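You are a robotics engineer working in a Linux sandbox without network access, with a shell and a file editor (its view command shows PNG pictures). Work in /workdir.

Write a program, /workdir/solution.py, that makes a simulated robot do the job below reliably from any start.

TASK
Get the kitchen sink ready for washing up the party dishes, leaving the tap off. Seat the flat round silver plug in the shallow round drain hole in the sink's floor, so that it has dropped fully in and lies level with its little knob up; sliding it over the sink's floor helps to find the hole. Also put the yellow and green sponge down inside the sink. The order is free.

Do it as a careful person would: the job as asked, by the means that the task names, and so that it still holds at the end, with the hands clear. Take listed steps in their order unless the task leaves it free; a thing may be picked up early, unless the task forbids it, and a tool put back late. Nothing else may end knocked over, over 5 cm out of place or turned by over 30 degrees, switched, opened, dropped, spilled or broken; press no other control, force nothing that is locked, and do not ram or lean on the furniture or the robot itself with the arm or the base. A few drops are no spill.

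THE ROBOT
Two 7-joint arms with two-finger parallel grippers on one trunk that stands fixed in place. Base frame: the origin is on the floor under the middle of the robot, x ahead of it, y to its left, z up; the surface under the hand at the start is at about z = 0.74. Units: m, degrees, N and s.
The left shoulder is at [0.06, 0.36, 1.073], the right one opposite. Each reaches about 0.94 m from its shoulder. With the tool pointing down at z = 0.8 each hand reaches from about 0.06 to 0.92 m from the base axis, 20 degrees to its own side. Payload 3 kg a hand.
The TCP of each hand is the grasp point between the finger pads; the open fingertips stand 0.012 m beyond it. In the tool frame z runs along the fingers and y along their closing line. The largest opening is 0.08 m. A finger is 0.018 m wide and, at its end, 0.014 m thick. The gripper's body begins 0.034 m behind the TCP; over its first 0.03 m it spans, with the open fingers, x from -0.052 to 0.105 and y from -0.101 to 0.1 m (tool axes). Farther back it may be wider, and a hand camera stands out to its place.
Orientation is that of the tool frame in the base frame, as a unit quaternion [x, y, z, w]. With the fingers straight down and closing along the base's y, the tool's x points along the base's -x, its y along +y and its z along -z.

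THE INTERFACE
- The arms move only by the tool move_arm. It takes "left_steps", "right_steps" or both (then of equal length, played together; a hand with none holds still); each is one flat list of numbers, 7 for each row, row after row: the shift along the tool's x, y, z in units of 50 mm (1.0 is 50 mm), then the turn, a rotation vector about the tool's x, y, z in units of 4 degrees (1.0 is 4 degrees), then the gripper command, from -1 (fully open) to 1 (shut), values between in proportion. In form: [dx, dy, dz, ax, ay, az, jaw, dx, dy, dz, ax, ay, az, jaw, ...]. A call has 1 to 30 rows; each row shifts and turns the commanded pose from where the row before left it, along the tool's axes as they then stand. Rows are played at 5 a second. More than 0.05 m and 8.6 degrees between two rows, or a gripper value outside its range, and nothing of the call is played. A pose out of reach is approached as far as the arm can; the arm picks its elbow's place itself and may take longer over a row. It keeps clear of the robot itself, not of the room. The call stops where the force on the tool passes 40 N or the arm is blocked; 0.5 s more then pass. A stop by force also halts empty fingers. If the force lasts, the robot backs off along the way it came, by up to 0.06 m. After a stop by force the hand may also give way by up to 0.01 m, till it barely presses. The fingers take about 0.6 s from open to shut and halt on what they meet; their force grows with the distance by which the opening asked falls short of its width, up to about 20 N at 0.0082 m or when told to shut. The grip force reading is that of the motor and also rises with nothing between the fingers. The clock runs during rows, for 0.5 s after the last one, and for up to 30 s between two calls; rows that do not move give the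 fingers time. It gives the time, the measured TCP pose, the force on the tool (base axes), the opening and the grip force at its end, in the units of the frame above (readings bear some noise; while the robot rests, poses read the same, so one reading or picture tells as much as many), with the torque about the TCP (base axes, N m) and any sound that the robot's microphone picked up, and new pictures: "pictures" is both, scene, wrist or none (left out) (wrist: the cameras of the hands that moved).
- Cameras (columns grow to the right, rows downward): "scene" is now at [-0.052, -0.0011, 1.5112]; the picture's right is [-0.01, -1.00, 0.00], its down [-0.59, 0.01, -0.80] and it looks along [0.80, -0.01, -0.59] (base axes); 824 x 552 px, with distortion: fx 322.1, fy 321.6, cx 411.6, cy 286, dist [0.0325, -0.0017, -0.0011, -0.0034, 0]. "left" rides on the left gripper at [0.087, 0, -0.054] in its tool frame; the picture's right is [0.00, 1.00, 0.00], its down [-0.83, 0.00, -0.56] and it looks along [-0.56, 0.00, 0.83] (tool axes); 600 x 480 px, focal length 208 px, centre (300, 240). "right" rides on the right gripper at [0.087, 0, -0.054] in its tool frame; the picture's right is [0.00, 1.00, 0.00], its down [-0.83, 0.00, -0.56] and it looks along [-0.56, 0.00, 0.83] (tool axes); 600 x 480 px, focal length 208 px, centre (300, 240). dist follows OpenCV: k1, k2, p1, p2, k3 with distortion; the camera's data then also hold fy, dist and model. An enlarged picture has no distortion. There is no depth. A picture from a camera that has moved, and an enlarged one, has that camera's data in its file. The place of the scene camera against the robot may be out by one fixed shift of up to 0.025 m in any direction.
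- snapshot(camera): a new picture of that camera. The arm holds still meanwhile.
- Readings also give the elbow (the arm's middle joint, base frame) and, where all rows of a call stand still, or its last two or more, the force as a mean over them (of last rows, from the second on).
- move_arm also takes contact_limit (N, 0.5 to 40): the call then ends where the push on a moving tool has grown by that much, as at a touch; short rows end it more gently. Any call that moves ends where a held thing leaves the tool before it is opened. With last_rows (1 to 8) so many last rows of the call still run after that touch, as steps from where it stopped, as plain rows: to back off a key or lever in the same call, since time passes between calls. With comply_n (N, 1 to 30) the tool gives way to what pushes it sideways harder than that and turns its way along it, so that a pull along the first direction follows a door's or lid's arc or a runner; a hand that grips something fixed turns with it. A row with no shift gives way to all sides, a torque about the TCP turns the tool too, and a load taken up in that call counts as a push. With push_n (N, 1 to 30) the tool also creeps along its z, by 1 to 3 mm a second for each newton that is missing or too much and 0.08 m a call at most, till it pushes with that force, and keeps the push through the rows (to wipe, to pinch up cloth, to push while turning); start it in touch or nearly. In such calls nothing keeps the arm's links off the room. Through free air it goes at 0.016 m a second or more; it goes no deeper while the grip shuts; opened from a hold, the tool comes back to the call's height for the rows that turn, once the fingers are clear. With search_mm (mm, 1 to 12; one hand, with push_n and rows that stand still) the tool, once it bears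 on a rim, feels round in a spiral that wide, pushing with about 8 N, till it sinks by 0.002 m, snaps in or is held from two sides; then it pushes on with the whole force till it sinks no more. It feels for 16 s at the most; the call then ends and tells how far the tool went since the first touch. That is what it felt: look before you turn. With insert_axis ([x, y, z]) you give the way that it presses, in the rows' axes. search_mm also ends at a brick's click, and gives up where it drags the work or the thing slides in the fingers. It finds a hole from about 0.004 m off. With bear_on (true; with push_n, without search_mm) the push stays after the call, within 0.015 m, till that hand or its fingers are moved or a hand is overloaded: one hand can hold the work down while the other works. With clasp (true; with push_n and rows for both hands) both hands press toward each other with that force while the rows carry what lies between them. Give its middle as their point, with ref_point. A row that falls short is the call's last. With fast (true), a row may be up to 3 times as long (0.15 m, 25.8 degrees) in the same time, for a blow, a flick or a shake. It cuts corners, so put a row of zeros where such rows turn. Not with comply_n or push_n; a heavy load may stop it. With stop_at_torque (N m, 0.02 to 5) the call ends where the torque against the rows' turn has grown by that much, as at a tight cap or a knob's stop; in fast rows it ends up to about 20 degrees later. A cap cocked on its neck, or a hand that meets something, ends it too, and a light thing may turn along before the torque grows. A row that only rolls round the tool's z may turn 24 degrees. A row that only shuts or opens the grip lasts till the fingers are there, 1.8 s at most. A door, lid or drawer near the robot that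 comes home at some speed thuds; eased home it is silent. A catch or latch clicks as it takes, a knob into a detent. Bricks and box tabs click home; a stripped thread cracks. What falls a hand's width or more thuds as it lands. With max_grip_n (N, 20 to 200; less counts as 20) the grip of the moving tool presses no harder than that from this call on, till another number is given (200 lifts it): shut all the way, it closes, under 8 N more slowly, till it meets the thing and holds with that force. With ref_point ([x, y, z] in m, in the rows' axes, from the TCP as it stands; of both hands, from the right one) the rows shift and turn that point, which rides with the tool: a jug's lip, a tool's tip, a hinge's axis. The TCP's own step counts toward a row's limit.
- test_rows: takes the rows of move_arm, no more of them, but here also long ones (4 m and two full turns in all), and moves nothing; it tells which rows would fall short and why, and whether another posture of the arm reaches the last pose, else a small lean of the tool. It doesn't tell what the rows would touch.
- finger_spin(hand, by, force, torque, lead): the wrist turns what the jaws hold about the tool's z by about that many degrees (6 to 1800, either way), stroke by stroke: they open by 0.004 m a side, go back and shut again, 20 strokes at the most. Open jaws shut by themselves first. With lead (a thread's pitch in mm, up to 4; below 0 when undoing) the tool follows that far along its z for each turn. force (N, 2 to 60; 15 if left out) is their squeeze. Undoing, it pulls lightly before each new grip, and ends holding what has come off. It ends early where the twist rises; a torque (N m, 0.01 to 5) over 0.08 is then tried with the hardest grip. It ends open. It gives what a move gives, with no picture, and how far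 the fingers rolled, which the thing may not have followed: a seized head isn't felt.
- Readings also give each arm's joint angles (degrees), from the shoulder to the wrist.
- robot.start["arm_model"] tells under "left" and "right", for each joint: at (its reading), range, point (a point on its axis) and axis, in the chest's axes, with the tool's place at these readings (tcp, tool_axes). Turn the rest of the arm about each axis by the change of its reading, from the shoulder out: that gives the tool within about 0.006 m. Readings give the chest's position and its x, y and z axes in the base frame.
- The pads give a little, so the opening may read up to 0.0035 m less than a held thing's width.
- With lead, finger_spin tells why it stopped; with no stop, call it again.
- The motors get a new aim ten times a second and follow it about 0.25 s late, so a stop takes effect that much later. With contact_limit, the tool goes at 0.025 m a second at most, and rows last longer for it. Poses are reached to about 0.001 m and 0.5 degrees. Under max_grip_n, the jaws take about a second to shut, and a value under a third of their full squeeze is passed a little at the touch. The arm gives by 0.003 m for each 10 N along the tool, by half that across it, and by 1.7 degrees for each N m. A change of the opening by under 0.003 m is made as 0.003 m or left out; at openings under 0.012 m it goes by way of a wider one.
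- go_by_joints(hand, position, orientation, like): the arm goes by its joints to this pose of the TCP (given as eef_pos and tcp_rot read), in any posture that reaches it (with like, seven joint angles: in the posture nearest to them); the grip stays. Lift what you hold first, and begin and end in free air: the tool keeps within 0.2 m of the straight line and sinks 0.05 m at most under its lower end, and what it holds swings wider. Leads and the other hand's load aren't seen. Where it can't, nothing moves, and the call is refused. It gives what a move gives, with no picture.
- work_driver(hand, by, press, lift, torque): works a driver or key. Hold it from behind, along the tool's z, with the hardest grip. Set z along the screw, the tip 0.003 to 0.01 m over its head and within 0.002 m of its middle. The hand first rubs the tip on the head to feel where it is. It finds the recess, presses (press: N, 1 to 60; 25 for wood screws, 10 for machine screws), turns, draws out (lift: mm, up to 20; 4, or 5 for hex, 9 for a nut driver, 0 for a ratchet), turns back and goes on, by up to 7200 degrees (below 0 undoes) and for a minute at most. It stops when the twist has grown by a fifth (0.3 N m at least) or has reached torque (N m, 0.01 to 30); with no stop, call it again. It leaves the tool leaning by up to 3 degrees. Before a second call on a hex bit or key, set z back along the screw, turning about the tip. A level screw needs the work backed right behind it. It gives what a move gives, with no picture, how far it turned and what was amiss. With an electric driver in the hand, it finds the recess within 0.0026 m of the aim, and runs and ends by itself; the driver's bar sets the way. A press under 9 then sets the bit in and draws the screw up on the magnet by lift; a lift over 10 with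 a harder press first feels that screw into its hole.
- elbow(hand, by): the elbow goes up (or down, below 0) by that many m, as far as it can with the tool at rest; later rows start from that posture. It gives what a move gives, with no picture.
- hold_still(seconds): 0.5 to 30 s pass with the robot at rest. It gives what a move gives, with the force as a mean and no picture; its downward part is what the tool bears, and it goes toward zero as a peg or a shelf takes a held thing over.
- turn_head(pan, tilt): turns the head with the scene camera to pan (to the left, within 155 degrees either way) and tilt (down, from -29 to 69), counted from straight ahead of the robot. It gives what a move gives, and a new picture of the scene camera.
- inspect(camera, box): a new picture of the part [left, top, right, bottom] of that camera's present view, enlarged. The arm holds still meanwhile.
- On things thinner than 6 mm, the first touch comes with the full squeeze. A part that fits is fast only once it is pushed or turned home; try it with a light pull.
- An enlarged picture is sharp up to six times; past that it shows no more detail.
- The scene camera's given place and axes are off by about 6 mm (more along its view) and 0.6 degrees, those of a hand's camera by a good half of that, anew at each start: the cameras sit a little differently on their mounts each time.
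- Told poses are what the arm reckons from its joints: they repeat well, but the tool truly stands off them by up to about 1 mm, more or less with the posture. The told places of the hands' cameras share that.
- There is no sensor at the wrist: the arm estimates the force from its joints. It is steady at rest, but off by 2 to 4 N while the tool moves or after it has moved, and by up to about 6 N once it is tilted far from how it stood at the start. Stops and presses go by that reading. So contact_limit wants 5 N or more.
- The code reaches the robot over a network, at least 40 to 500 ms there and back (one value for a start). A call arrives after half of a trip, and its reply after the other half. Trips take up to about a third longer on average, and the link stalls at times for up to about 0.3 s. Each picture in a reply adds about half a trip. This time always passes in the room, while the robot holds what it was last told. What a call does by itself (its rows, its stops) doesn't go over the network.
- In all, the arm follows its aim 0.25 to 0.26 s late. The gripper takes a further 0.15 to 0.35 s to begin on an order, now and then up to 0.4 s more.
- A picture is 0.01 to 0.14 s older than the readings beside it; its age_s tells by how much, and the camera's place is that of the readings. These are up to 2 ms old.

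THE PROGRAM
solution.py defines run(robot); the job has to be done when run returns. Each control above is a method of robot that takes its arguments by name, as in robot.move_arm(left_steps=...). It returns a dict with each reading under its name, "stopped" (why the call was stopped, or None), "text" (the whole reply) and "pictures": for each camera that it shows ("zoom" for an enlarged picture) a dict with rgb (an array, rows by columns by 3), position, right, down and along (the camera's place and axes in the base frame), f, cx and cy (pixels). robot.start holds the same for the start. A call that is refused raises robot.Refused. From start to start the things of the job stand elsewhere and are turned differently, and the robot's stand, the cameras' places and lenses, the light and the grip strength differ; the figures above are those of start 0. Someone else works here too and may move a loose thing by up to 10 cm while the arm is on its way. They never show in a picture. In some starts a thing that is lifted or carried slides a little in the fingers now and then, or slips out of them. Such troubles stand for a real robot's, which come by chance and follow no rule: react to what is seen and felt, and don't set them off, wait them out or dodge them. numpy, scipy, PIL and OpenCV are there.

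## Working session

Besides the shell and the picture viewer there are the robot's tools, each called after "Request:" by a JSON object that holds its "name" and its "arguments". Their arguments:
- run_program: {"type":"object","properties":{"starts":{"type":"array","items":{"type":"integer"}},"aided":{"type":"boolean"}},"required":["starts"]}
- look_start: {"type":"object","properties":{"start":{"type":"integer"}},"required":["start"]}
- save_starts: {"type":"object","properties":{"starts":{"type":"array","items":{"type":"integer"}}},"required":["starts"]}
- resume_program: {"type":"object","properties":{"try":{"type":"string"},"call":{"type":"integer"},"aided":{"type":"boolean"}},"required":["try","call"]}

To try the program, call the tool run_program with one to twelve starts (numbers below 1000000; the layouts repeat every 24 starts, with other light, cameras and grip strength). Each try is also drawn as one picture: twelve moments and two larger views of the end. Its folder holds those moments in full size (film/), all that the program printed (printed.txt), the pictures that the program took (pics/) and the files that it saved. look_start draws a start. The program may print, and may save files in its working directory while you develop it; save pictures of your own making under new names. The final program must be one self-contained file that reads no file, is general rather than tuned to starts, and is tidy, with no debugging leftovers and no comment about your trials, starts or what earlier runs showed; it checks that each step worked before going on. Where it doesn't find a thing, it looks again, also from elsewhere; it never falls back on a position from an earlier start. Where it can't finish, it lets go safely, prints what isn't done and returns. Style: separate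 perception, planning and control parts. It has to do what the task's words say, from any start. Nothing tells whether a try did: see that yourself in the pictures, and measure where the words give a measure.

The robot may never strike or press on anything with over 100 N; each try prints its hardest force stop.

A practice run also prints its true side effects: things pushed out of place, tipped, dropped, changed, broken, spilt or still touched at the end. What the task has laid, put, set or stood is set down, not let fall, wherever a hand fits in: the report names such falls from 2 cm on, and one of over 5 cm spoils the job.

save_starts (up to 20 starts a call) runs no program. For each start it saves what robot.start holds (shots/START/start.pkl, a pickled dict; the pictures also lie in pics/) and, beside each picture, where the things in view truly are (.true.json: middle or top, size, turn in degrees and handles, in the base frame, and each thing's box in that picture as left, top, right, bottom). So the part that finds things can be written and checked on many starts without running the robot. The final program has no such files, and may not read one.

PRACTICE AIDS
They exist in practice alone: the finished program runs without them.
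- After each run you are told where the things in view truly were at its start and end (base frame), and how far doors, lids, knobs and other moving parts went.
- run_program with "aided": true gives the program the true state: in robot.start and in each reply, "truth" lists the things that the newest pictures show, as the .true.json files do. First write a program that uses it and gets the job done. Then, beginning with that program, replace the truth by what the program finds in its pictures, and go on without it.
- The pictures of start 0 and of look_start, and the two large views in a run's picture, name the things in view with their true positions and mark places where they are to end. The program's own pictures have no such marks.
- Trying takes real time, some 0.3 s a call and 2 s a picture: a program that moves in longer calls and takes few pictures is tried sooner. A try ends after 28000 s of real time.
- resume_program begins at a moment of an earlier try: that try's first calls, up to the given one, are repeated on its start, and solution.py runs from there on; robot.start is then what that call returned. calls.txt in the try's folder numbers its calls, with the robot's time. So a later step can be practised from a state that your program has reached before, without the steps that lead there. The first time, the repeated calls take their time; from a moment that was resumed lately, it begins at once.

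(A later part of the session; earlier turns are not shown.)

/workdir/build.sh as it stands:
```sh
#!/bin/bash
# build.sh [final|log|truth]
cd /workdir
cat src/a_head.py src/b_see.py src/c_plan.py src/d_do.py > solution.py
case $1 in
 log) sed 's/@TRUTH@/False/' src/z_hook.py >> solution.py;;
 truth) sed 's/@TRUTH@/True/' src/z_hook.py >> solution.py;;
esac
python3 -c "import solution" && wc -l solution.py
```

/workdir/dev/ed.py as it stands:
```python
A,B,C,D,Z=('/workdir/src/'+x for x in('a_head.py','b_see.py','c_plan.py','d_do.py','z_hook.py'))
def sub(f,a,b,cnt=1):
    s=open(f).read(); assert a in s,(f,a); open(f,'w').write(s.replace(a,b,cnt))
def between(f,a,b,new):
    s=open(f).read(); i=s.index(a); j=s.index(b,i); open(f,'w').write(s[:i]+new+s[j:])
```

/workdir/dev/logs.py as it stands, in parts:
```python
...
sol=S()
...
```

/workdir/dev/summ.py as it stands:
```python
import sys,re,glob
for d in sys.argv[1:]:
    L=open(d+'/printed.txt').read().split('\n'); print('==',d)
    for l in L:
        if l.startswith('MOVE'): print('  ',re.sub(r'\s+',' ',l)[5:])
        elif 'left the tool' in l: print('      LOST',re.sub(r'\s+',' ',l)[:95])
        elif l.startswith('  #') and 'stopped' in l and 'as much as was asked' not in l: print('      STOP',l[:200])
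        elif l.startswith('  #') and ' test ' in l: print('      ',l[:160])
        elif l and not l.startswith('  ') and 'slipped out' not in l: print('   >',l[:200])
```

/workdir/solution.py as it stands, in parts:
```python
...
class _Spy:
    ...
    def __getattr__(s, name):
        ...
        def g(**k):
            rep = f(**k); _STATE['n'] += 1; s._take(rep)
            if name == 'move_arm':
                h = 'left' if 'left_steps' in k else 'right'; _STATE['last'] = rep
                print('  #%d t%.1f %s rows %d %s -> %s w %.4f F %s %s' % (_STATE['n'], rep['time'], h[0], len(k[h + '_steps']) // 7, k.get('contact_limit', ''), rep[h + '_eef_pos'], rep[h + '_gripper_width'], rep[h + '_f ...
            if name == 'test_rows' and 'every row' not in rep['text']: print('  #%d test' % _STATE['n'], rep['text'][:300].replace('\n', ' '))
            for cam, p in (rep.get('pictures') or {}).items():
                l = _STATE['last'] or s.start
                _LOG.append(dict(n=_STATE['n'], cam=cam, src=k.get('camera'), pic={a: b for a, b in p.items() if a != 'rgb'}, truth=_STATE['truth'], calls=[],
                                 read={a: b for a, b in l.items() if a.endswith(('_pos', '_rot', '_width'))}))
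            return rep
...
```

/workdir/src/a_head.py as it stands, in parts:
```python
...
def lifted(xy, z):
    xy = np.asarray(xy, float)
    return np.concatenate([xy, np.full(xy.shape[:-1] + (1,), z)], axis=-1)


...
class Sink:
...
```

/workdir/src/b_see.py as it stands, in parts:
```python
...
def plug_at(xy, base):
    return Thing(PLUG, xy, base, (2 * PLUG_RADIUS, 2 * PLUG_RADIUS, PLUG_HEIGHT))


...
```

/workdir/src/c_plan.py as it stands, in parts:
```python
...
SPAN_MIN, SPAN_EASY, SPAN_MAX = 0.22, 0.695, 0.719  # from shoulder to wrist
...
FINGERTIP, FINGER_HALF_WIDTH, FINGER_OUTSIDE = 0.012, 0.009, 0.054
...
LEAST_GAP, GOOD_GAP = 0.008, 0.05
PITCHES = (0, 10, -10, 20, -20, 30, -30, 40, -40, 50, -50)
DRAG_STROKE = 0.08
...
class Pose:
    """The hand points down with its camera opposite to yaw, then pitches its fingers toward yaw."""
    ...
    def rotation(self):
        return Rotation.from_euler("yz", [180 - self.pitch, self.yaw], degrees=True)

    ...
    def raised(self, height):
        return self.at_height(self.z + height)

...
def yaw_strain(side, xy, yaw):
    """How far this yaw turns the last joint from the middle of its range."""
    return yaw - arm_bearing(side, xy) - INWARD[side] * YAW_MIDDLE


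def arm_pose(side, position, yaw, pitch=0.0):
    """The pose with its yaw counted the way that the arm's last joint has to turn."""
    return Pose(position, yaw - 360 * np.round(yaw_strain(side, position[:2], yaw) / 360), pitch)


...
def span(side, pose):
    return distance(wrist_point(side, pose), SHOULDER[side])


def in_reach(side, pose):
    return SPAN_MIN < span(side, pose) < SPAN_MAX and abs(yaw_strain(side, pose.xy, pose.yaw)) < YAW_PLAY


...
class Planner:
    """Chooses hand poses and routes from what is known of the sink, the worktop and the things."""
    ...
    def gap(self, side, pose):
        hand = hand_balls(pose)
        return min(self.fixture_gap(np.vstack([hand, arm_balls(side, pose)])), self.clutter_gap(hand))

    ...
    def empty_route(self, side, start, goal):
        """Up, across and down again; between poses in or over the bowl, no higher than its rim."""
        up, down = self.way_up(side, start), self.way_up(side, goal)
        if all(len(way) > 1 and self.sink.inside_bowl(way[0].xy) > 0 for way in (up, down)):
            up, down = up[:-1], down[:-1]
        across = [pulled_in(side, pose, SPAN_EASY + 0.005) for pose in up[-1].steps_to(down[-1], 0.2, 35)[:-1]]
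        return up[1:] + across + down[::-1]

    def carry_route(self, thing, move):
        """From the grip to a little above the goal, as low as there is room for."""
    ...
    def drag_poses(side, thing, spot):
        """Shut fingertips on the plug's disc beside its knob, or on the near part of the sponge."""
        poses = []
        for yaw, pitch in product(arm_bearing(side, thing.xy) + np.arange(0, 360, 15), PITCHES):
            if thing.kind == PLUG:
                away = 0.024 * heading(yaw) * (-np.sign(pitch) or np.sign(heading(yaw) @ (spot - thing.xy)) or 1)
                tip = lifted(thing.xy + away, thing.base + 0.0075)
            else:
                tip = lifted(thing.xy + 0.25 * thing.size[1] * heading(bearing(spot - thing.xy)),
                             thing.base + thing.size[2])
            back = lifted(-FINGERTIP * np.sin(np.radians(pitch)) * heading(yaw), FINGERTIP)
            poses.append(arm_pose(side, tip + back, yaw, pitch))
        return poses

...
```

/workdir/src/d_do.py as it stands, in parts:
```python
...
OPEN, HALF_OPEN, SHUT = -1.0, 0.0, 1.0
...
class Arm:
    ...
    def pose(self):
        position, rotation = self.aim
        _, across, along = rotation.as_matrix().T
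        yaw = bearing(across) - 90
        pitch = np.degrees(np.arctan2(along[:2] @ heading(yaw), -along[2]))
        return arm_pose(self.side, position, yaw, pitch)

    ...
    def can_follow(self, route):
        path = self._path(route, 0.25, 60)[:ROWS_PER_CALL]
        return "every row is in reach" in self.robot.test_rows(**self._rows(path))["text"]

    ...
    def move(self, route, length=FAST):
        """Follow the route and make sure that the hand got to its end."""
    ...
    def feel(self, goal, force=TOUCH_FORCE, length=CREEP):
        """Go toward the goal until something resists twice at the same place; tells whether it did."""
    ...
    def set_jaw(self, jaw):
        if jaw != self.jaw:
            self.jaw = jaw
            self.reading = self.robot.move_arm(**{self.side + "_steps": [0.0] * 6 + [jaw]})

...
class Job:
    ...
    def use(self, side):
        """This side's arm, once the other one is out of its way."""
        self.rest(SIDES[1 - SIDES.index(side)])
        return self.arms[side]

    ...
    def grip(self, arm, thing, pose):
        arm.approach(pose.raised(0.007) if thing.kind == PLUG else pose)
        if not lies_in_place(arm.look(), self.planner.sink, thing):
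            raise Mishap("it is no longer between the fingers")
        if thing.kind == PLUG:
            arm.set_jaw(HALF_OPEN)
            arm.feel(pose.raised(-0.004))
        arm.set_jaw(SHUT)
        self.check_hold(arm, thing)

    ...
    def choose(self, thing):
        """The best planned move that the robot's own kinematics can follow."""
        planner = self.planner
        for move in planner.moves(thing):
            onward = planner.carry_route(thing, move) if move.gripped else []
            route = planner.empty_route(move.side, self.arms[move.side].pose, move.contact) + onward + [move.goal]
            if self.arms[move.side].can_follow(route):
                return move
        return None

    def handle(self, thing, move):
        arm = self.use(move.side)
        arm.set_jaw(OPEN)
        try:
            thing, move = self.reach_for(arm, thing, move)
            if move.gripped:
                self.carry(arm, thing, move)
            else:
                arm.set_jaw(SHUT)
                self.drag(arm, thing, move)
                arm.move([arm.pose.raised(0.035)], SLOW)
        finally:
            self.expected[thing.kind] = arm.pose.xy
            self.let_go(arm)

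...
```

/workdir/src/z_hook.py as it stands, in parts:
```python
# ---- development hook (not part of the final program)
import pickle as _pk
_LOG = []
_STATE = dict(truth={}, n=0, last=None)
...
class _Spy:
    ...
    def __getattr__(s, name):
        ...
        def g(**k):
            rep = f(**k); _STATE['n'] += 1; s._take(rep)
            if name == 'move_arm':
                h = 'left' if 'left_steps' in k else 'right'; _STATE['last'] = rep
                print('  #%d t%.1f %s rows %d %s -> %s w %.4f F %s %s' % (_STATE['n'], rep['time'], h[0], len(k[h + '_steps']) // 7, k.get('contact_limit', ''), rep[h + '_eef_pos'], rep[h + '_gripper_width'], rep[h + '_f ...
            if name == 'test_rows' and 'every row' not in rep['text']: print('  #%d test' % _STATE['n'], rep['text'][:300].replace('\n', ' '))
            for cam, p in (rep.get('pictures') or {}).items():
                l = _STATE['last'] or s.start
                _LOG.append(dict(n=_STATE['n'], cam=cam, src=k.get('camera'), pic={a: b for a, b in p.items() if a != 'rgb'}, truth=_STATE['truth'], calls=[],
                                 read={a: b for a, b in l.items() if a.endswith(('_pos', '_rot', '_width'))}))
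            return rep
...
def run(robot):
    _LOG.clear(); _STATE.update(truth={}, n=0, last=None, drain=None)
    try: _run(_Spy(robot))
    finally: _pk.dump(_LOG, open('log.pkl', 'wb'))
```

```bash
cd /workdir && python3 dev/summ.py runs/014_* | cut -c1-170
```

```text
== runs/014_start100
   plug left grip stage [0.825 0.076 0.932] y-185 p-10 -> [0.695 0.039 0.932] y-185 p-10 gaps 0.049 0.049
   > Trying the plug again: it is no longer between the fingers.
   plug left grip stage [0.802 0.137 0.93 ] y-17 p0 -> [0.678 0.063 0.93 ] y-17 p0 gaps 0.047 0.047
      STOP   #33 t73.6 l rows 1  -> [0.802, 0.1403, 0.9297] w 0.0202 F [0.2, 0.3, 1.4] stopped in row 1 (left hand): the force on the tool passed its limit at 40 N (the r
   plug right grip final [0.676 0.068 0.93 ] y35 p0 -> [ 0.825 -0.287 0.76 ] y31 p0 gaps 0.047 0.050
   sponge left grip stage [0.769 0.298 0.932] y-155 p-10 -> [0.611 0.146 0.932] y-155 p-10 gaps 0.030 0.048
   sponge right grip final [0.604 0.145 0.929] y26 p0 -> [ 0.798 -0.417 0.759] y-74 p0 gaps 0.046 0.033
   > The plug is seated in the drain and the sponge lies in the sink.
== runs/014_start101
   plug right grip final [0.657 0.056 0.93 ] y50 p0 -> [ 0.822 -0.339 0.76 ] y46 p0 gaps 0.047 0.050
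      STOP   #20 t38.1 r rows 1  -> [0.6587, 0.0561, 0.9298] w 0.0314 F [-0.3, -0.3, 1.4] stopped in row 1 (right hand): the force on the tool passed its limit at 40 N (t
   > Trying the plug again: the fingers do not hold it.
   plug right grip final [0.658 0.056 0.93 ] y35 p0 -> [ 0.822 -0.339 0.76 ] y31 p0 gaps 0.047 0.050
   sponge left grip stage [0.689 0.245 0.932] y-86 p-20 -> [0.606 0.154 0.932] y-86 p-20 gaps 0.044 0.044
   sponge right grip final [0.603 0.152 0.929] y94 p0 -> [ 0.794 -0.469 0.759] y-74 p0 gaps 0.046 0.033
   > The plug is seated in the drain and the sponge lies in the sink.
== runs/014_start104
   plug left grip stage [0.782 0.099 0.93 ] y-20 p0 -> [0.712 0.005 0.93 ] y-20 p0 gaps 0.047 0.047
   > Trying the plug again: it is no longer where it was seen.
   plug left grip stage [0.727 0.126 0.93 ] y-4 p0 -> [0.706 0.007 0.93 ] y-4 p0 gaps 0.047 0.047
   plug right grip final [0.707 0.015 0.93 ] y135 p0 -> [ 0.826 -0.384 0.76 ] y134 p0 gaps 0.047 0.050
   sponge right grip final [0.609 0.123 0.929] y105 p0 -> [ 0.764 -0.493 0.759] y134 p0 gaps 0.046 0.022
   > The plug is seated in the drain and the sponge lies in the sink.
== runs/014_start105
   plug left grip stage [0.835 0.157 0.932] y-150 p-10 -> [0.676 0.066 0.932] y-150 p-10 gaps 0.049 0.049
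   plug right grip final [0.684 0.07 0.93 ] y35 p0 -> [ 0.829 -0.292 0.76 ] y29 p0 gaps 0.047 0.050
   > Trying the plug again: it is no longer where it was seen.
         #41 test left hand would fall short: row 3, 4, 5, 6, 7, 8 (row 3: the arm is stretched; short by 0.009 m and 0.0 degrees; no clear posture reaches the last po
         #42 test left hand would fall short: row 3, 4, 5, 6, 7, 8 (row 3: the arm is stretched; short by 0.009 m and 0.0 degrees; no clear posture reaches the last po
         #43 test left hand would fall short: row 5, 6, 7, 8, 9, 10 (row 5: the arm is stretched; short by 0.01 m and 3.0 degrees; another posture of the arm reaches t
         #44 test left hand would fall short: row 5, 6, 7, 8, 9, 10 (row 5: the arm is stretched; short by 0.01 m and 3.0 degrees; another posture of the arm reaches t
         #45 test left hand would fall short: row 4, 5, 6, 7, 8, 9 (row 4: the arm is stretched; short by 0.009 m and 2.0 degrees; another posture of the arm reaches t
         #46 test left hand would fall short: row 4, 5, 6, 7, 8, 9 (row 4: the arm would meet the other arm; short by 0.01 m and 2.0 degrees; another posture of the ar
         #47 test left hand would fall short: row 3, 4, 5, 6, 7, 8 (row 3: the arm is stretched; short by 0.009 m and 2.0 degrees; another posture of the arm reaches t
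         #48 test left hand would fall short: row 3, 4, 5, 6, 7, 8 (row 3: the arm is stretched; short by 0.01 m and 2.0 degrees; another posture of the arm reaches th
         #49 test left hand would fall short: row 3, 4, 5, 6, 7, 8 (row 3: the arm is stretched; short by 0.01 m and 1.0 degrees; no clear posture reaches the last pos
         #50 test left hand would fall short: row 3, 4, 5, 6, 7, 8 (row 3: the arm is stretched; short by 0.009 m and 1.0 degrees; no clear posture reaches the last po
         #51 test left hand would fall short: row 3, 4, 5, 6, 7, 8 (row 3: the arm is stretched; short by 0.01 m and 0.0 degrees; no clear posture reaches the last pos
         #52 test left hand would fall short: row 3, 4, 5, 6, 7, 8 (row 3: the arm is stretched; short by 0.01 m and 0.0 degrees; no clear posture reaches the last pos
         #53 test left hand would fall short: row 3, 4, 5, 6, 7, 8 (row 3: the arm is stretched; short by 0.01 m and 1.0 degrees; no clear posture reaches the last pos
         #54 test left hand would fall short: row 5, 6, 7, 8, 9, 10 (row 5: joint 1 at its end (1 is at the shoulder); short by 0.008 m and 3.0 degrees; another postur
         #55 test left hand would fall short: row 3, 4, 5, 6, 7, 8 (row 3: the arm is stretched; short by 0.01 m and 1.0 degrees; no clear posture reaches the last pos
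         #56 test left hand would fall short: row 4, 5, 6, 7, 8 (row 4: the arm would meet the other arm; short by 0.071 m and 0.0 degrees; no clear posture reaches th
         #57 test left hand would fall short: row 5, 6, 7, 8, 9, 10 (row 5: the arm would meet the other arm; short by 0.036 m and 11.0 degrees; no clear posture reach
         #58 test left hand would fall short: row 5, 6, 7, 8, 9, 10 (row 5: the arm would meet the other arm; short by 0.06 m and 17.0 degrees; no clear posture reache
         #59 test left hand would fall short: row 4, 5, 6, 7, 8, 9 (row 4: the arm would meet the other arm; short by 0.059 m and 16.0 degrees; no clear posture reache
         #60 test left hand would fall short: row 4, 5, 6, 7, 8, 9 (row 4: the arm would meet the other arm; short by 0.059 m and 14.0 degrees; no clear posture reache
         #61 test left hand would fall short: row 3, 4, 5, 6 (row 3: the arm would meet the other arm; short by 0.01 m and 0.0 degrees; another posture of the arm reac
         #62 test left hand would fall short: row 3, 4, 5, 6 (row 3: the arm would meet the other arm; short by 0.01 m and 0.0 degrees; another posture of the arm reac
         #63 test left hand would fall short: row 3, 4, 5, 6 (row 3: the arm would meet the other arm; short by 0.017 m and 0.0 degrees; another posture of the arm rea
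         #64 test left hand would fall short: row 3, 4, 5, 6 (row 3: the arm would meet the other arm; short by 0.02 m and 1.0 degrees; another posture of the arm reac
         #65 test left hand would fall short: row 5, 6, 7, 8 (row 5: joint 1 at its end (1 is at the shoulder); short by 0.012 m and 4.0 degrees; another posture of th
         #66 test left hand would fall short: row 5, 6, 7, 8 (row 5: the arm would meet the other arm; short by 0.021 m and 6.0 degrees; another posture of the arm rea
         #67 test left hand would fall short: row 4, 5, 6, 7 (row 4: the arm would meet the other arm; short by 0.02 m and 5.0 degrees; another posture of the arm reac
         #68 test left hand would fall short: row 4, 5, 6, 7 (row 4: the arm would meet the other arm; short by 0.02 m and 5.0 degrees; another posture of the arm reac
         #69 test left hand would fall short: row 3, 4, 5, 6 (row 3: the arm would meet the other arm; short by 0.019 m and 4.0 degrees; another posture of the arm rea
         #70 test left hand would fall short: row 3, 4, 5, 6 (row 3: the arm would meet the other arm; short by 0.019 m and 3.0 degrees; another posture of the arm rea
   > Neither hand can get at the plug.
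   sponge left grip stage [0.549 0.289 0.932] y-39 p-10 -> [0.593 0.167 0.932] y-39 p-10 gaps 0.046 0.048
   sponge right grip final [0.601 0.165 0.929] y-38 p0 -> [ 0.797 -0.422 0.759] y-76 p0 gaps 0.046 0.033
   plug left grip stage [0.754 0.098 0.93 ] y-21 p0 -> [0.683 0.056 0.93 ] y-21 p0 gaps 0.047 0.047
   plug right grip final [0.691 0.057 0.93 ] y18 p0 -> [ 0.83 -0.292 0.76 ] y14 p0 gaps 0.047 0.050
      STOP   #152 t285.7 r rows 1  -> [0.6893, 0.0536, 0.9294] w 0.0348 F [0.9, 0.3, 0.6] stopped in row 1 (right hand): the force on the tool passed its limit at 40 N (t
   > Trying the plug again: the fingers do not hold it.
   plug right grip final [0.692 0.054 0.93 ] y123 p0 -> [ 0.83 -0.292 0.76 ] y119 p0 gaps 0.047 0.050
      LOST  #170 t323.1 r rows 15 -> [0.7303, -0.0507, 0.9549] w 0.0000 F [1.1, 0.8, 1.0] stopped in row 4
   plug right grip final [0.696 0.041 0.93 ] y32 p0 -> [ 0.83 -0.292 0.76 ] y29 p0 gaps 0.047 0.050
   > The plug is seated in the drain and the sponge lies in the sink.
== runs/014_start106
   plug left grip stage [0.679 0.234 0.93 ] y-131 p0 -> [0.669 0.071 0.93 ] y-131 p0 gaps 0.046 0.047
      STOP   #21 t42.7 l rows 1  -> [0.6736, 0.24, 0.9305] w 0.0314 F [-2.4, -0.2, 0.9] stopped in row 1 (left hand): the force on the tool passed its limit at 40 N (the 
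   > Trying the plug again: the fingers do not hold it.
   plug left grip stage [0.677 0.237 0.93 ] y49 p0 -> [0.67 0.076 0.93 ] y49 p0 gaps 0.047 0.047
   plug right grip final [0.669 0.075 0.93 ] y36 p0 -> [ 0.825 -0.339 0.76 ] y31 p0 gaps 0.047 0.050
   sponge right grip final [0.566 0.183 0.929] y63 p0 -> [ 0.797 -0.47 0.759] y-74 p0 gaps 0.046 0.033
   > The plug is seated in the drain and the sponge lies in the sink.
== runs/014_start107
   plug right grip final [0.733 0.04 0.93 ] y31 p0 -> [ 0.827 -0.289 0.76 ] y29 p0 gaps 0.047 0.050
   > Trying the plug again: it is no longer where it was seen.
   plug right grip final [0.651 0.077 0.93 ] y36 p0 -> [ 0.827 -0.289 0.76 ] y29 p0 gaps 0.047 0.050
   sponge right grip final [0.553 0.229 0.929] y83 p0 -> [ 0.795 -0.419 0.759] y-76 p0 gaps 0.046 0.033
   > The plug is seated in the drain and the sponge lies in the sink.
== runs/014_start119
   plug right grip stage [ 0.826 -0.036 0.932] y173 p-20 -> [ 0.722 -0.011 0.932] y173 p-20 gaps 0.045 0.045
   plug right grip final [ 0.718 -0.012 0.93 ] y-17 p0 -> [ 0.824 -0.343 0.76 ] y-16 p0 gaps 0.047 0.050
      LOST  #43 t80.4 r rows 3 -> [0.7176, -0.0137, 0.9527] w 0.0000 F [1.0, 0.6, -3.4] stopped in row 3 (
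   plug right grip final [ 0.718 -0.015 0.93 ] y-17 p0 -> [ 0.824 -0.343 0.76 ] y-16 p0 gaps 0.047 0.050
   > Trying the plug again: it is no longer where it was seen.
   plug right grip final [0.637 0.009 0.93 ] y-12 p0 -> [ 0.824 -0.343 0.76 ] y-16 p0 gaps 0.047 0.050
      STOP   #66 t124.8 r rows 1  -> [0.6374, 0.008, 0.9297] w 0.0194 F [0.7, 0.3, -0.6] stopped in row 1 (right hand): the force on the tool passed its limit at 40 N (th
   sponge right grip final [0.526 0.039 0.929] y3 p0 -> [ 0.792 -0.473 0.759] y-76 p0 gaps 0.046 0.033
   > The plug is seated in the drain and the sponge lies in the sink.
== runs/014_start18
   plug right grip stage [ 0.933 -0.048 0.932] y200 p-50 -> [ 0.749 -0.063 0.932] y200 p-50 gaps 0.011 0.011
   > Trying the plug again: the arm fell short.
   plug right grip stage [ 0.932 -0.048 0.932] y200 p-50 -> [ 0.747 -0.065 0.932] y200 p-50 gaps 0.011 0.011
      LOST  #45 t87.9 r rows 5 -> [0.7918, -0.0614, 0.9571] w 0.0000 F [-1.5, 1.2, -2.6] stopped in row 4 
   plug right grip stage [ 0.884 -0.053 0.932] y200 p-30 -> [ 0.748 -0.065 0.932] y200 p-30 gaps 0.034 0.034
   > Trying the plug again: it is no longer where it was seen.
   > Neither hand can get at the plug.
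   sponge left grip stage [0.781 0.205 0.932] y-67 p-20 -> [0.654 0.097 0.932] y-67 p-20 gaps 0.038 0.044
   sponge right grip final [0.654 0.1 0.929] y-67 p0 -> [ 0.8 -0.523 0.759] y-74 p0 gaps 0.046 0.033
   > Neither hand can get at the plug.
   > Not done: the plug is not seated in the drain.
```

```bash
cd /workdir && for r in 100 101 105 106 119; do echo == $r; grep -B7 -A2 -E "stopped.*(40 N|passed|blocked)" runs/014_start$r/printed.txt | grep -v "^Trying" | cut -c1-175 | head -11; done
```

```text
== 100
    see #27 plug top r0.040 [0.8025 0.1402] err [4.5, -1.8] true [0.798, 0.142, 0.923] tilt 0 top None
  #28 t67.2 l rows 3  -> [0.8018, 0.1395, 0.9661] w 0.0799 F [-0.8, -1.3, 2.3] 
  #29 t69.0 l rows 3 12 -> [0.8021, 0.1397, 0.9377] w 0.0799 F [-0.3, 0.0, 1.1] 
    see #30 plug top r0.040 [0.7941 0.142 ] err [-3.9, -0.0] true [0.798, 0.142, 0.923] tilt 0 top None
    in place plug True err [4.5, -1.8] true [0.798, 0.142, 0.923] tilt 0 top None
  #31 t70.9 l rows 1  -> [0.8021, 0.1398, 0.9376] w 0.0400 F [-0.1, -0.2, 1.2] 
  #32 t72.4 l rows 4 6 -> [0.802, 0.1401, 0.9295] w 0.0400 F [-2.7, 0.8, 5.8] 
  #33 t73.6 l rows 1  -> [0.802, 0.1403, 0.9297] w 0.0202 F [0.2, 0.3, 1.4] stopped in row 1 (left hand): the force on the tool passed its limit at 40 N (the readings
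  #34 t74.9 l rows 3  -> [0.8031, 0.1402, 0.9553] w 0.0202 F [-0.7, 0.4, 0.2] 
  #35 t76.4 l rows 4  -> [0.6786, 0.0636, 0.9548] w 0.0202 F [0.6, 1.0, -0.1] 
== 101
    see #14 plug top r0.040 [0.6591 0.0564] err [0.1, 0.4] true [0.659, 0.056, 0.923] tilt 0 top None
  #15 t32.1 r rows 3  -> [0.659, 0.0557, 0.9669] w 0.0799 F [0.4, -1.2, 1.5] 
  #16 t33.9 r rows 3 12 -> [0.6581, 0.0558, 0.9384] w 0.0799 F [0.3, -0.5, 1.6] 
    see #17 plug top r0.040 [0.6602 0.0571] err [1.2, 1.1] true [0.659, 0.056, 0.923] tilt 0 top None
    in place plug True err [0.1, 0.4] true [0.659, 0.056, 0.923] tilt 0 top None
  #18 t35.5 r rows 1  -> [0.6583, 0.0558, 0.9387] w 0.0399 F [0.5, -0.4, 1.7] 
  #19 t37.0 r rows 4 6 -> [0.6589, 0.0561, 0.9296] w 0.0399 F [-1.4, -2.0, 5.3] 
  #20 t38.1 r rows 1  -> [0.6587, 0.0561, 0.9298] w 0.0314 F [-0.3, -0.3, 1.4] stopped in row 1 (right hand): the force on the tool passed its limit at 40 N (the reading
  #21 t39.6 r rows 1  -> [0.6588, 0.0562, 0.9301] w 0.0799 F [0.0, -0.3, 1.1] 
  #22 t41.3 r rows 5  -> [0.6588, 0.0556, 0.9701] w 0.0799 F [0.4, -1.5, -0.6] 
== 105
    see #146 plug top r0.040 [0.6906 0.0552] err [5.6, -0.8] true [0.685, 0.056, 0.923] tilt 0 top None
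  #147 t278.6 r rows 3  -> [0.6899, 0.0534, 0.9653] w 0.0801 F [1.3, 0.0, 1.3] 
  #148 t280.5 r rows 3 12 -> [0.6898, 0.0535, 0.938] w 0.0801 F [2.2, 0.3, 1.6] 
    see #149 plug top r0.040 [0.6904 0.0555] err [5.4, -0.5] true [0.685, 0.056, 0.923] tilt 0 top None
    in place plug True err [5.6, -0.8] true [0.685, 0.056, 0.923] tilt 0 top None
  #150 t282.6 r rows 1  -> [0.6896, 0.0537, 0.9379] w 0.0399 F [2.1, 0.4, 1.4] 
  #151 t284.2 r rows 4 6 -> [0.6894, 0.0537, 0.9292] w 0.0399 F [-0.6, -0.7, 6.0] 
  #152 t285.7 r rows 1  -> [0.6893, 0.0536, 0.9294] w 0.0348 F [0.9, 0.3, 0.6] stopped in row 1 (right hand): the force on the tool passed its limit at 40 N (the reading
  #153 t287.5 r rows 1  -> [0.6893, 0.0535, 0.9294] w 0.0801 F [0.9, 0.3, 0.6] 
  #154 t289.3 r rows 5  -> [0.6894, 0.0537, 0.969] w 0.0801 F [1.7, 0.5, 0.8] 
== 106
    see #15 plug top r0.040 [0.6739 0.2402] err [-3.1, 1.2] true [0.677, 0.239, 0.923] tilt 0 top None
  #16 t36.9 l rows 3  -> [0.674, 0.24, 0.9645] w 0.0799 F [-0.3, -0.3, 1.7] 
  #17 t38.6 l rows 3 12 -> [0.6732, 0.2402, 0.9374] w 0.0799 F [-0.4, 0.3, 1.4] 
    see #18 plug top r0.040 [0.6744 0.2395] err [-2.6, 0.5] true [0.677, 0.239, 0.923] tilt 0 top None
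    in place plug True err [-3.1, 1.2] true [0.677, 0.239, 0.923] tilt 0 top None
  #19 t40.3 l rows 1  -> [0.6732, 0.2403, 0.9375] w 0.0400 F [-0.5, 0.5, 1.4] 
  #20 t41.7 l rows 4 6 -> [0.6736, 0.24, 0.9296] w 0.0400 F [-2.8, 1.4, 4.8] 
  #21 t42.7 l rows 1  -> [0.6736, 0.24, 0.9305] w 0.0314 F [-2.4, -0.2, 0.9] stopped in row 1 (left hand): the force on the tool passed its limit at 40 N (the readings
  #22 t43.7 l rows 1  -> [0.6735, 0.24, 0.9301] w 0.0799 F [-0.9, 0.8, 0.6] 
  #23 t45.3 l rows 5  -> [0.674, 0.2404, 0.9697] w 0.0799 F [-0.2, 0.0, 1.1] 
== 119
    see #60 plug top r0.040 [0.6371 0.0077] err [2.1, -3.3] true [0.635, 0.011, 0.923] tilt 0 top None
  #61 t119.2 r rows 3  -> [0.6368, 0.0078, 0.9663] w 0.0799 F [1.6, 0.9, -1.6] 
  #62 t120.9 r rows 3 12 -> [0.6368, 0.0071, 0.9387] w 0.0799 F [1.0, 0.9, -0.8] 
    see #63 plug top r0.040 [0.6396 0.008 ] err [4.6, -3.0] true [0.635, 0.011, 0.923] tilt 0 top None
    in place plug True err [2.1, -3.3] true [0.635, 0.011, 0.923] tilt 0 top None
  #64 t122.4 r rows 1  -> [0.6367, 0.0071, 0.9379] w 0.0400 F [0.9, 0.7, -0.9] 
  #65 t123.8 r rows 4 6 -> [0.637, 0.0075, 0.9294] w 0.0400 F [-0.3, 0.0, 2.6] 
  #66 t124.8 r rows 1  -> [0.6374, 0.008, 0.9297] w 0.0194 F [0.7, 0.3, -0.6] stopped in row 1 (right hand): the force on the tool passed its limit at 40 N (the reading
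  #67 t126.1 r rows 3  -> [0.637, 0.0086, 0.9544] w 0.0194 F [0.5, -0.2, -3.1] 
  #68 t129.8 r rows 15  -> [0.8246, -0.3424, 0.7846] w 0.0191 F [1.0, 0.8, -3.8] 
```

```bash
cd /workdir && sed -n 6,75p runs/014_start18/printed.txt | cut -c1-150; cat > dev/t9.py <<'EOF'
import sys; sys.path.insert(0,'dev')
from logs import *
s=sol
sink=s.Sink(np.array([0.796,-0.392]),0.0); P=s.Planner(sink)
th=s.plug_at(np.array([0.975,-0.077]),0.91)
s.PITCHES=(-40,-45,-48,-50,-55)
for p in P.drag_poses('right',th,np.array([0.75,-0.06])):
    if abs(p.yaw-197)<8: print(np.round(p.position,3),round(p.yaw),p.pitch,'span %.3f gap %.4f'%(s.span('right',p),P.gap('right',p)),s.yaw_strain('right',p.xy,p.yaw))
EOF
python3 dev/t9.py
```

```text
    see drain [ 0.8275 -0.3923] err [ 4.5 -2.3]
    see #7 plug bowl r0.015 None true [0.931, -0.047, 0.923] tilt 0 top None
    see #7 sponge bowl r0.260 None true [0.778, 0.208, 0.926] tilt None top 0.942
  #8 t16.6 r rows 15  -> [0.7002, -0.0899, 1.2002] w 0.0799 F [-0.4, 0.5, -2.2] 
    see #10 plug top r0.015 [ 0.9325 -0.0483] err [1.5, -1.3] true [0.931, -0.047, 0.923] tilt 0 top None
    see #10 sponge top r0.350 [0.7791 0.1981] err [1.1, -9.9] yaw -5 h 0.032 true [0.778, 0.208, 0.926] tilt None top 0.942
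MOVE plug right grip stage [ 0.933 -0.048  0.932] y200 p-50 -> [ 0.749 -0.063  0.932] y200 p-50 gaps 0.011 0.011
  #12 t23.9 r rows 30  -> [0.8902, -0.0636, 1.2001] w 0.0799 F [-1.7, 0.9, -4.1] 
  #13 t32.8 r rows 22 12 -> [0.9322, -0.0497, 0.9927] w 0.0799 F [-1.5, 0.6, -2.9] 
    see #14 plug top r0.040 [ 0.9371 -0.0446] err [6.1, 2.4] true [0.931, -0.047, 0.923] tilt 0 top None
  #15 t34.2 r rows 3  -> [0.9368, -0.0458, 0.9681] w 0.0799 F [-0.7, 2.8, -1.8] 
  #16 t36.4 r rows 3 12 -> [0.9365, -0.0462, 0.9397] w 0.0799 F [-0.5, 0.0, -1.4] 
    see #17 plug top r0.040 [ 0.9376 -0.044 ] err [6.6, 3.0] true [0.931, -0.047, 0.923] tilt 0 top None
    in place plug True err [6.1, 2.4] true [0.931, -0.047, 0.923] tilt 0 top None
  #18 t37.8 r rows 1  -> [0.9365, -0.0462, 0.9395] w 0.0401 F [-0.2, 0.3, -1.5] 
  #19 t39.2 r rows 4 6 -> [0.9356, -0.0463, 0.932] w 0.0401 F [0.7, -0.8, 1.1] 
  #20 t40.6 r rows 1  -> [0.9359, -0.046, 0.9321] w 0.0197 F [-1.7, -0.3, 0.0] 
  #21 t42.0 r rows 3  -> [0.937, -0.0446, 0.9542] w 0.0197 F [-0.2, 0.8, -5.0] 
  #22 t42.9 r rows 1  -> [0.9364, -0.0443, 0.9572] w 0.0197 F [1.2, -0.3, -3.4] 
  #23 t43.9 r rows 5  -> [0.926, -0.0446, 0.9572] w 0.0197 F [-0.5, 2.3, -0.6] 
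  #24 t44.7 r rows 5  -> [0.9261, -0.0447, 0.9573] w 0.0197 F [-0.4, 1.9, -0.5] 
  #25 t45.9 r rows 3  -> [0.9366, -0.0448, 0.9572] w 0.0197 F [1.4, 0.0, -2.4] 
  #26 t48.8 r rows 11 6 -> [0.9351, -0.0448, 0.9325] w 0.0197 F [0.1, 2.0, -2.4] stopped in row 11 (right hand): the force on the tool changed by as m
  #27 t49.9 r rows 3 6 -> [0.9354, -0.0449, 0.9323] w 0.0197 F [-1.5, 1.3, -0.1] stopped in row 3 (right hand): the force on the tool changed by as mu
  #28 t51.5 r rows 1  -> [0.9353, -0.045, 0.9298] w 0.0799 F [0.7, 2.1, -3.5] 
  #29 t53.1 r rows 5  -> [0.936, -0.0452, 0.9703] w 0.0799 F [0.0, -0.5, -3.0] 
Trying the plug again: the arm fell short.
  #30 t59.7 r rows 30  -> [0.6807, -0.1114, 1.1987] w 0.0799 F [-0.2, 0.0, -1.1] 
  #31 t61.6 r rows 7  -> [0.7028, -0.0917, 1.1997] w 0.0799 F [0.0, -0.8, -2.5] 
    see #33 plug top r0.015 [ 0.9323 -0.0485] err [1.3, -1.5] true [0.931, -0.047, 0.923] tilt 0 top None
    see #33 sponge top r0.350 [0.7784 0.1948] err [0.4, -13.2] yaw -3 h 0.032 true [0.778, 0.208, 0.926] tilt None top 0.942
MOVE plug right grip stage [ 0.932 -0.048  0.932] y200 p-50 -> [ 0.747 -0.065  0.932] y200 p-50 gaps 0.011 0.011
  #35 t69.0 r rows 30  -> [0.892, -0.0632, 1.1981] w 0.0799 F [0.4, 0.9, -2.4] 
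  #36 t78.0 r rows 22 12 -> [0.9326, -0.0484, 0.9901] w 0.0799 F [-1.3, 2.5, -3.2] 
    see #37 plug top r0.040 [ 0.9373 -0.0452] err [6.3, 1.8] true [0.931, -0.047, 0.923] tilt 0 top None
  #38 t79.4 r rows 3  -> [0.9375, -0.0451, 0.9654] w 0.0799 F [-1.4, 0.5, -4.9] 
  #39 t81.3 r rows 3 12 -> [0.9357, -0.0464, 0.9382] w 0.0799 F [-0.3, 0.9, -2.4] 
    see #40 plug top r0.040 [ 0.9386 -0.0446] err [7.6, 2.4] true [0.931, -0.047, 0.923] tilt 0 top None
    in place plug True err [6.3, 1.8] true [0.931, -0.047, 0.923] tilt 0 top None
  #41 t82.8 r rows 1  -> [0.9357, -0.0463, 0.9383] w 0.0401 F [-0.4, 0.7, -2.7] 
  #42 t83.8 r rows 4 6 -> [0.9357, -0.0464, 0.9349] w 0.0401 F [0.0, 1.0, -3.2] 
  #43 t85.0 r rows 1  -> [0.9357, -0.0463, 0.935] w 0.0197 F [-0.1, 1.8, -2.7] 
  #44 t86.2 r rows 3  -> [0.9371, -0.0448, 0.9571] w 0.0197 F [0.3, 0.6, -4.1] 
  #45 t87.9 r rows 5  -> [0.7918, -0.0614, 0.9571] w 0.0000 F [-1.5, 1.2, -2.6] stopped in row 4 (right hand): the held thing left the tool; the comma
  #46 t89.7 r rows 1  -> [0.7918, -0.0612, 0.9572] w 0.0799 F [1.0, 2.0, -3.2] 
  #47 t91.3 r rows 5  -> [0.7917, -0.061, 0.9971] w 0.0799 F [-0.1, 2.1, -3.6] 
Trying the plug again: it slipped out of the fingers.
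  #48 t97.9 r rows 30  -> [0.6763, -0.1085, 1.1998] w 0.0799 F [-0.6, 1.2, -4.6] 
  #49 t99.6 r rows 6  -> [0.7038, -0.0973, 1.1995] w 0.0799 F [0.0, -1.0, -2.9] 
    see #51 plug top r0.015 [ 0.8838 -0.0531] err [1.8, -1.1] true [0.882, -0.052, 0.923] tilt 0 top None
    see #51 sponge top r0.350 [0.7783 0.1955] err [0.3, -12.5] yaw -2 h 0.032 true [0.778, 0.208, 0.926] tilt None top 0.942
MOVE plug right grip stage [ 0.884 -0.053  0.932] y200 p-30 -> [ 0.748 -0.065  0.932] y200 p-30 gaps 0.034 0.034
  #53 t107.1 r rows 30  -> [0.8276, -0.0736, 1.1994] w 0.0799 F [-0.6, 2.9, -2.3] 
  #54 t116.3 r rows 22 12 -> [0.8822, -0.0538, 0.9919] w 0.0799 F [-0.8, 0.8, -2.1] 
    see #55 plug top r0.040 [ 0.9204 -0.0593] err [-18.6, 7.7] true [0.939, -0.067, 0.923] tilt 0 top None
  #56 t118.1 r rows 5  -> [0.8821, -0.054, 1.0325] w 0.0799 F [0.5, 1.2, -4.0] 
Trying the plug again: it is no longer where it was seen.
  #57 t124.7 r rows 30  -> [0.6922, -0.106, 1.2] w 0.0799 F [0.2, 2.8, -1.0] 
  #58 t126.2 r rows 5  -> [0.704, -0.0977, 1.1997] w 0.0799 F [-1.3, 1.3, -4.0] 
    see #60 plug top r0.015 [ 0.9754 -0.0769] err [1.4, -0.9] true [0.974, -0.076, 0.923] tilt 0 top None
    see #60 sponge top r0.350 [0.778  0.1968] err [0.0, -11.2] yaw -4 h 0.032 true [0.778, 0.208, 0.926] tilt None top 0.942
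Neither hand can get at the plug.
  #61 t130.0 r rows 12  -> [0.3588, -0.4188, 1.27] w 0.0799 F [-1.0, 1.1, -1.1] 
  #62 t132.9 l rows 12  -> [0.6996, 0.2143, 1.2001] w 0.0799 F [-2.8, 0.3, -1.3] 
    see #64 plug top r0.015 None true [0.974, -0.076, 0.923] tilt 0 top None
    see #65 plug top r0.015 None true [0.974, -0.076, 0.923] tilt 0 top None
    see #66 plug top r0.015 None true [0.974, -0.076, 0.923] tilt 0 top None
    see #66 sponge top r0.350 [0.781 0.205] err [3.0, -3.0] yaw 0 h 0.032 true [0.778, 0.208, 0.926] tilt None top 0.942
MOVE sponge left grip stage [0.781 0.205 0.932] y-67 p-20 -> [0.654 0.097 0.932] y-67 p-20 gaps 0.038 0.044
  #68 t137.2 l rows 10  -> [0.6929, 0.2244, 1.1997] w 0.0799 F [-1.2, 0.0, -2.3] 
[ 0.945 -0.086  0.93 ] 197 -40 span 0.727 gap 0.0200 135.0
[ 0.944 -0.087  0.93 ] 197 -45 span 0.719 gap 0.0141 135.0
[ 0.944 -0.087  0.93 ] 197 -48 span 0.716 gap 0.0104 135.0
[ 0.943 -0.087  0.93 ] 197 -50 span 0.714 gap 0.0080 135.0
[ 0.943 -0.087  0.93 ] 197 -55 span 0.711 gap 0.0018 135.0
```

```bash
cd /workdir && python3 - <<'EOF'
import sys; sys.path.insert(0,'dev')
from ed import *
sub(D,'''            arm.feel(pose.raised(-0.004))
        arm.set_jaw(SHUT)''','''            arm.feel(pose.raised(-0.004))
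            arm.move([arm.pose.raised(0.0012)])
        arm.set_jaw(SHUT)''')
sub(D,'''            onward = planner.carry_route(thing, move) if move.gripped else []
            route = planner.empty_route(move.side, self.arms[move.side].pose, move.contact) + onward + [move.goal]
            if self.arms[move.side].can_follow(route):
''','''            arm = self.use(move.side)
            onward = planner.carry_route(thing, move) if move.gripped else []
            if arm.can_follow(planner.empty_route(move.side, arm.pose, move.contact) + onward + [move.goal]):
''')
sub(C,'PITCHES = (0, 10, -10, 20, -20, 30, -30, 40, -40, 50, -50)','PITCHES = (0, 10, -10, 20, -20, 30, -30, 40, -40, 45, -45, 50, -50)')
between(C,'            back = lifted(-FINGERTIP','        return poses','''            pose = arm_pose(side, tip, yaw, pitch)
            lowest_edge = pose.rotation.apply([np.sign(pitch) * FINGER_HALF_WIDTH, 0, FINGERTIP])
            poses.append(replace(pose, position=tip - lowest_edge))
''')
# hook: trace into a file
s=open(Z).read()
s=s.replace("import pickle as _pk\n","""import pickle as _pk, builtins as _bi
_TR = []
def print(*a):
    t = ' '.join(str(x) for x in a); _TR.append(t)
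    if not t.startswith(('  ', 'MOVE')): _bi.print(t)
""").replace("    finally: _pk.dump(_LOG, open('log.pkl', 'wb'))","    finally: _pk.dump(_LOG, open('log.pkl', 'wb')); open('trace.txt', 'w').write('\\n'.join(_TR) + '\\n')").replace("_LOG.clear();","_LOG.clear(); _TR.clear();")
s=s.replace("            if name == 'test_rows'","""            if name == 'move_arm' and 'short' in rep['text']: print('  #SHORT', [l for l in rep['text'].split('\\n') if 'short' in l], rep[h + '_joint angles'])
            if name == 'test_rows'""")
open(Z,'w').write(s)
EOF
sed -i "s#L=open(d+'/printed.txt')#import os; L=open(d+('/trace.txt' if os.path.exists(d+'/trace.txt') else '/printed.txt'))#" dev/summ.py
python3 - <<'EOF'
s=open('/workdir/dev/summ.py').read()
s=s.replace("        elif l.startswith('  #') and ' test ' in l: print('      ',l[:160])","        elif l.startswith('  #SHORT'): print('     ',l[:260])\n        elif l.startswith('  #') and ' test ' in l:\n            if ' test ' not in prev: print('      ',l[:160])")
s=s.replace("    for l in L:","    for prev,l in zip(['']+L,L):")
open('/workdir/dev/summ.py','w').write(s)
EOF
./build.sh log; python3 dev/t9.py; python3 - <<'EOF'
import sys; sys.path.insert(0,'/workdir/dev')
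from logs import *
p=sol.Pose(np.zeros(3),200,-50); print(p.rotation.apply([-0.009,0,0.012]),p.rotation.apply([0.009,0,0.012]))
EOF
sed -n 55,64p runs/014_start18/calls.txt | cut -c1-120
```

```text
1260 solution.py
[ 0.951 -0.084  0.932] 197 -40 span 0.733 gap 0.0230 135.0
[ 0.95  -0.085  0.932] 197 -45 span 0.725 gap 0.0169 135.0
[ 0.949 -0.085  0.932] 197 -48 span 0.721 gap 0.0131 135.0
[ 0.949 -0.085  0.932] 197 -50 span 0.719 gap 0.0106 135.0
[ 0.948 -0.085  0.932] 197 -55 span 0.715 gap 0.0040 135.0
[ 0.00320195  0.00116541 -0.01460785] [ 0.01407436  0.00512265 -0.00081905]
55 116.4 s snapshot
56 118.1 s move_arm
57 124.7 s move_arm
58 126.2 s move_arm
59 126.3 s snapshot
60 126.6 s inspect
61 130.0 s move_arm
62 132.9 s move_arm
63 133.0 s snapshot
64 133.4 s inspect
```

```bash
cd /workdir && python3 - <<'EOF'
import sys; sys.path.insert(0,'dev')
from ed import *
sub(C,'SPAN_MIN < span(side, pose) < SPAN_MAX and','SPAN_MIN < span(side, pose) < SPAN_MAX + 0.002 and')
EOF
./build.sh log
```

```text
1260 solution.py
```

Request:
{"name": "resume_program", "arguments": {"try": "014_start18", "call": 60, "aided": true}}

```text
start 18: the program ran to its end; ended at 145 s after 5 calls; force stops 0; side effects: none; picture: runs/015_start18/film.png
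truly, at the start (base frame, m): plug middle [0.931, -0.047, 0.923], turned 98.0 degrees; kitchen sink plug hole top [0.823, -0.39, 0.74], turned -90.0 degrees; sponge middle [0.778, 0.208, 0.926]; sink bowl inside top [0.793, -0.39, 0.74], turned -90.0 degrees; induction plate heat dial middle [0.577, 0.36, 0.947], turned to 210.0 degrees (shut 210.0, open 0.0); saucepan lid middle [0.773, 0.44, 1.09], turned -150.0 degrees; saucepan middle [0.701, 0.398, 1.024], turned -150.0 degrees; induction plate middle [0.753, 0.44, 0.942], turned -90.0 degrees
truly, at the end (base frame, m): plug middle [0.52, -0.089, 0.923], turned 90.0 degrees; kitchen sink plug hole top [0.823, -0.39, 0.74], turned -90.0 degrees; sponge middle [0.778, 0.208, 0.926]; sink bowl inside top [0.793, -0.39, 0.74], turned -90.0 degrees; induction plate heat dial middle [0.577, 0.36, 0.947], turned to 210.0 degrees (shut 210.0, open 0.0)
truly, parts that move: induction plate heat dial turns from 210 (shut) to 0 (open) degrees: 210 at the start, 210 to 210 on the way, 210 at the end; tap lever turns from 0 (shut) to 40 (open) degrees: 0 at the start, 0 to 0 on the way, 0 at the end; tap spout turns from 0 (shut) to 60 (open) degrees: 60 at the start, 60 to 60 on the way, 60 at the end; top left drawer slides from 0 (shut) to 475 (open) mm: 0 at the start, 0 to 0 on the way, 0 at the end
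Not done: the plug is not seated in the drain.
Not done: the sponge is not in the sink.
```

```bash
cd /workdir && cat runs/015_start18/trace.txt | cut -c1-200; ls runs/015_start18 runs/015_start18/pics; tail -8 runs/015_start18/calls.txt; head -5 runs/015_start18/calls.txt
```

```text
  #1 t134.4 r rows 10  -> [0.3579, -0.4205, 1.2698] w 0.0799 F [-0.6, 1.5, -4.3] 
Not done: the plug is not seated in the drain.
Not done: the sponge is not in the sink.
runs/015_start18:
calls.txt
film
film.png
log.pkl
pics
printed.txt
solution.py
trace.txt

runs/015_start18/pics:
078_zoom.json
078_zoom.png
080_scene.json
080_scene.png
081_scene.json
081_scene.png
082_scene.json
082_scene.png
083_scene.json
083_scene.png
58 131.4 s move_arm
59 131.5 s snapshot
60 131.8 s inspect
61 134.4 s move_arm
62 134.5 s snapshot
63 138.2 s turn_head
64 141.9 s turn_head
65 145.4 s turn_head
1 2.8 s move_arm
2 5.0 s move_arm
3 5.0 s snapshot
4 12.1 s move_arm
5 12.2 s snapshot
```

View /workdir/runs/015_start18/film.png

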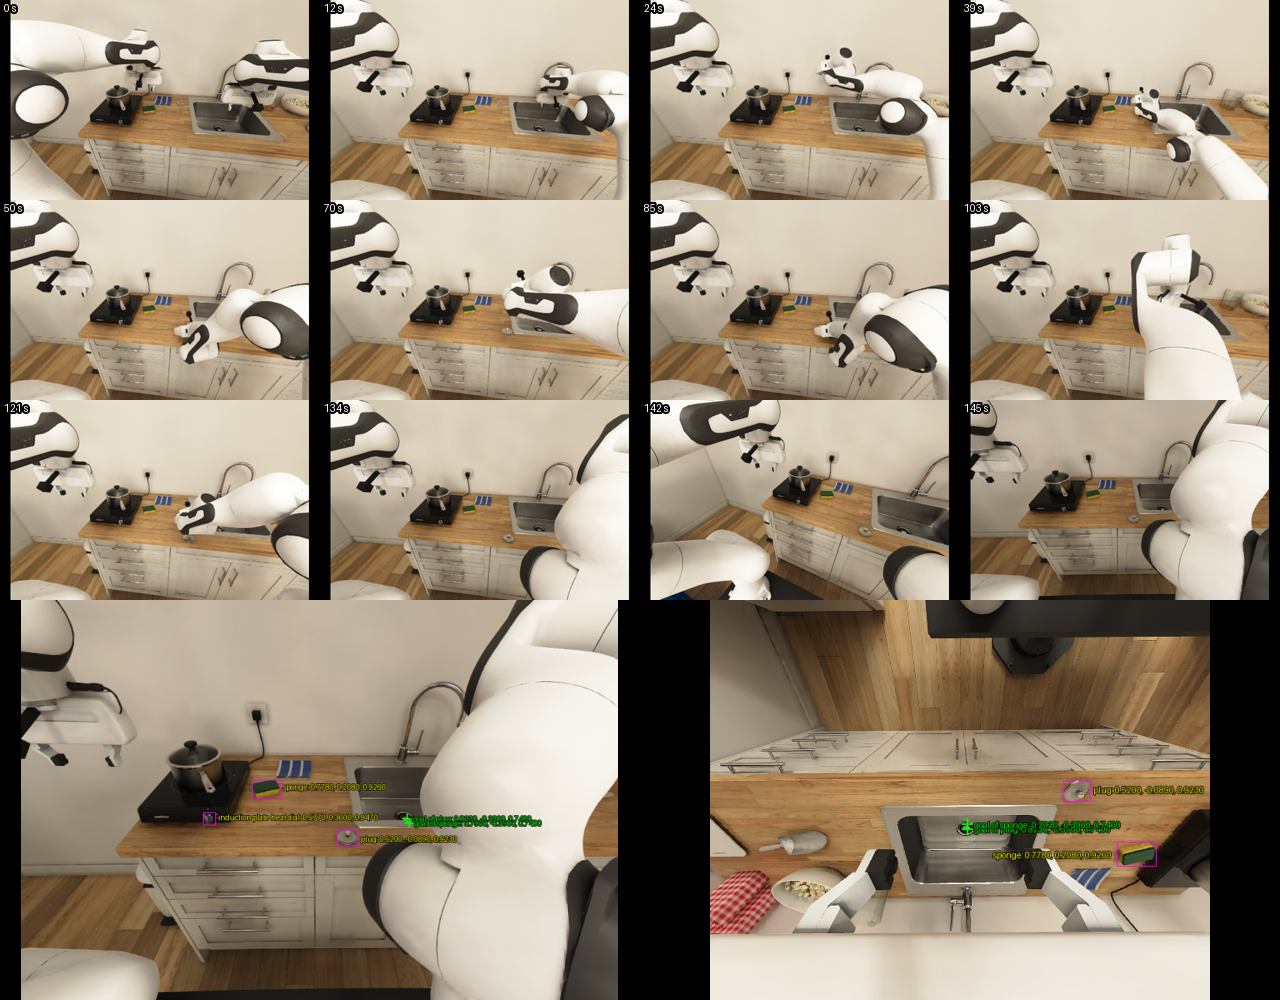

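```bash
cd /workdir && python3 - <<'EOF'
import sys; sys.path.insert(0,'dev')
from ed import *
sub(Z,"""w %.4f F %s %s' % (""","""w %.4f F %s E %s %s' % (""")
sub(Z,"""rep[h + '_force'], (rep""","""rep[h + '_force'], np.round(rep[h + '_elbow'], 2).tolist(), (rep""")
EOF
./build.sh log; cat >> solution.py <<'EOF'
_mv = Planner.moves; _cnt = {}
def _m(self, thing):
    global DRAG_COST
    _cnt[thing.kind] = _cnt.get(thing.kind, 0) + 1
    DRAG_COST = -1 if _cnt[thing.kind] <= 2 else 0.15
    return _mv(self, thing)
Planner.moves = _m
EOF
```

```text
1260 solution.py
```

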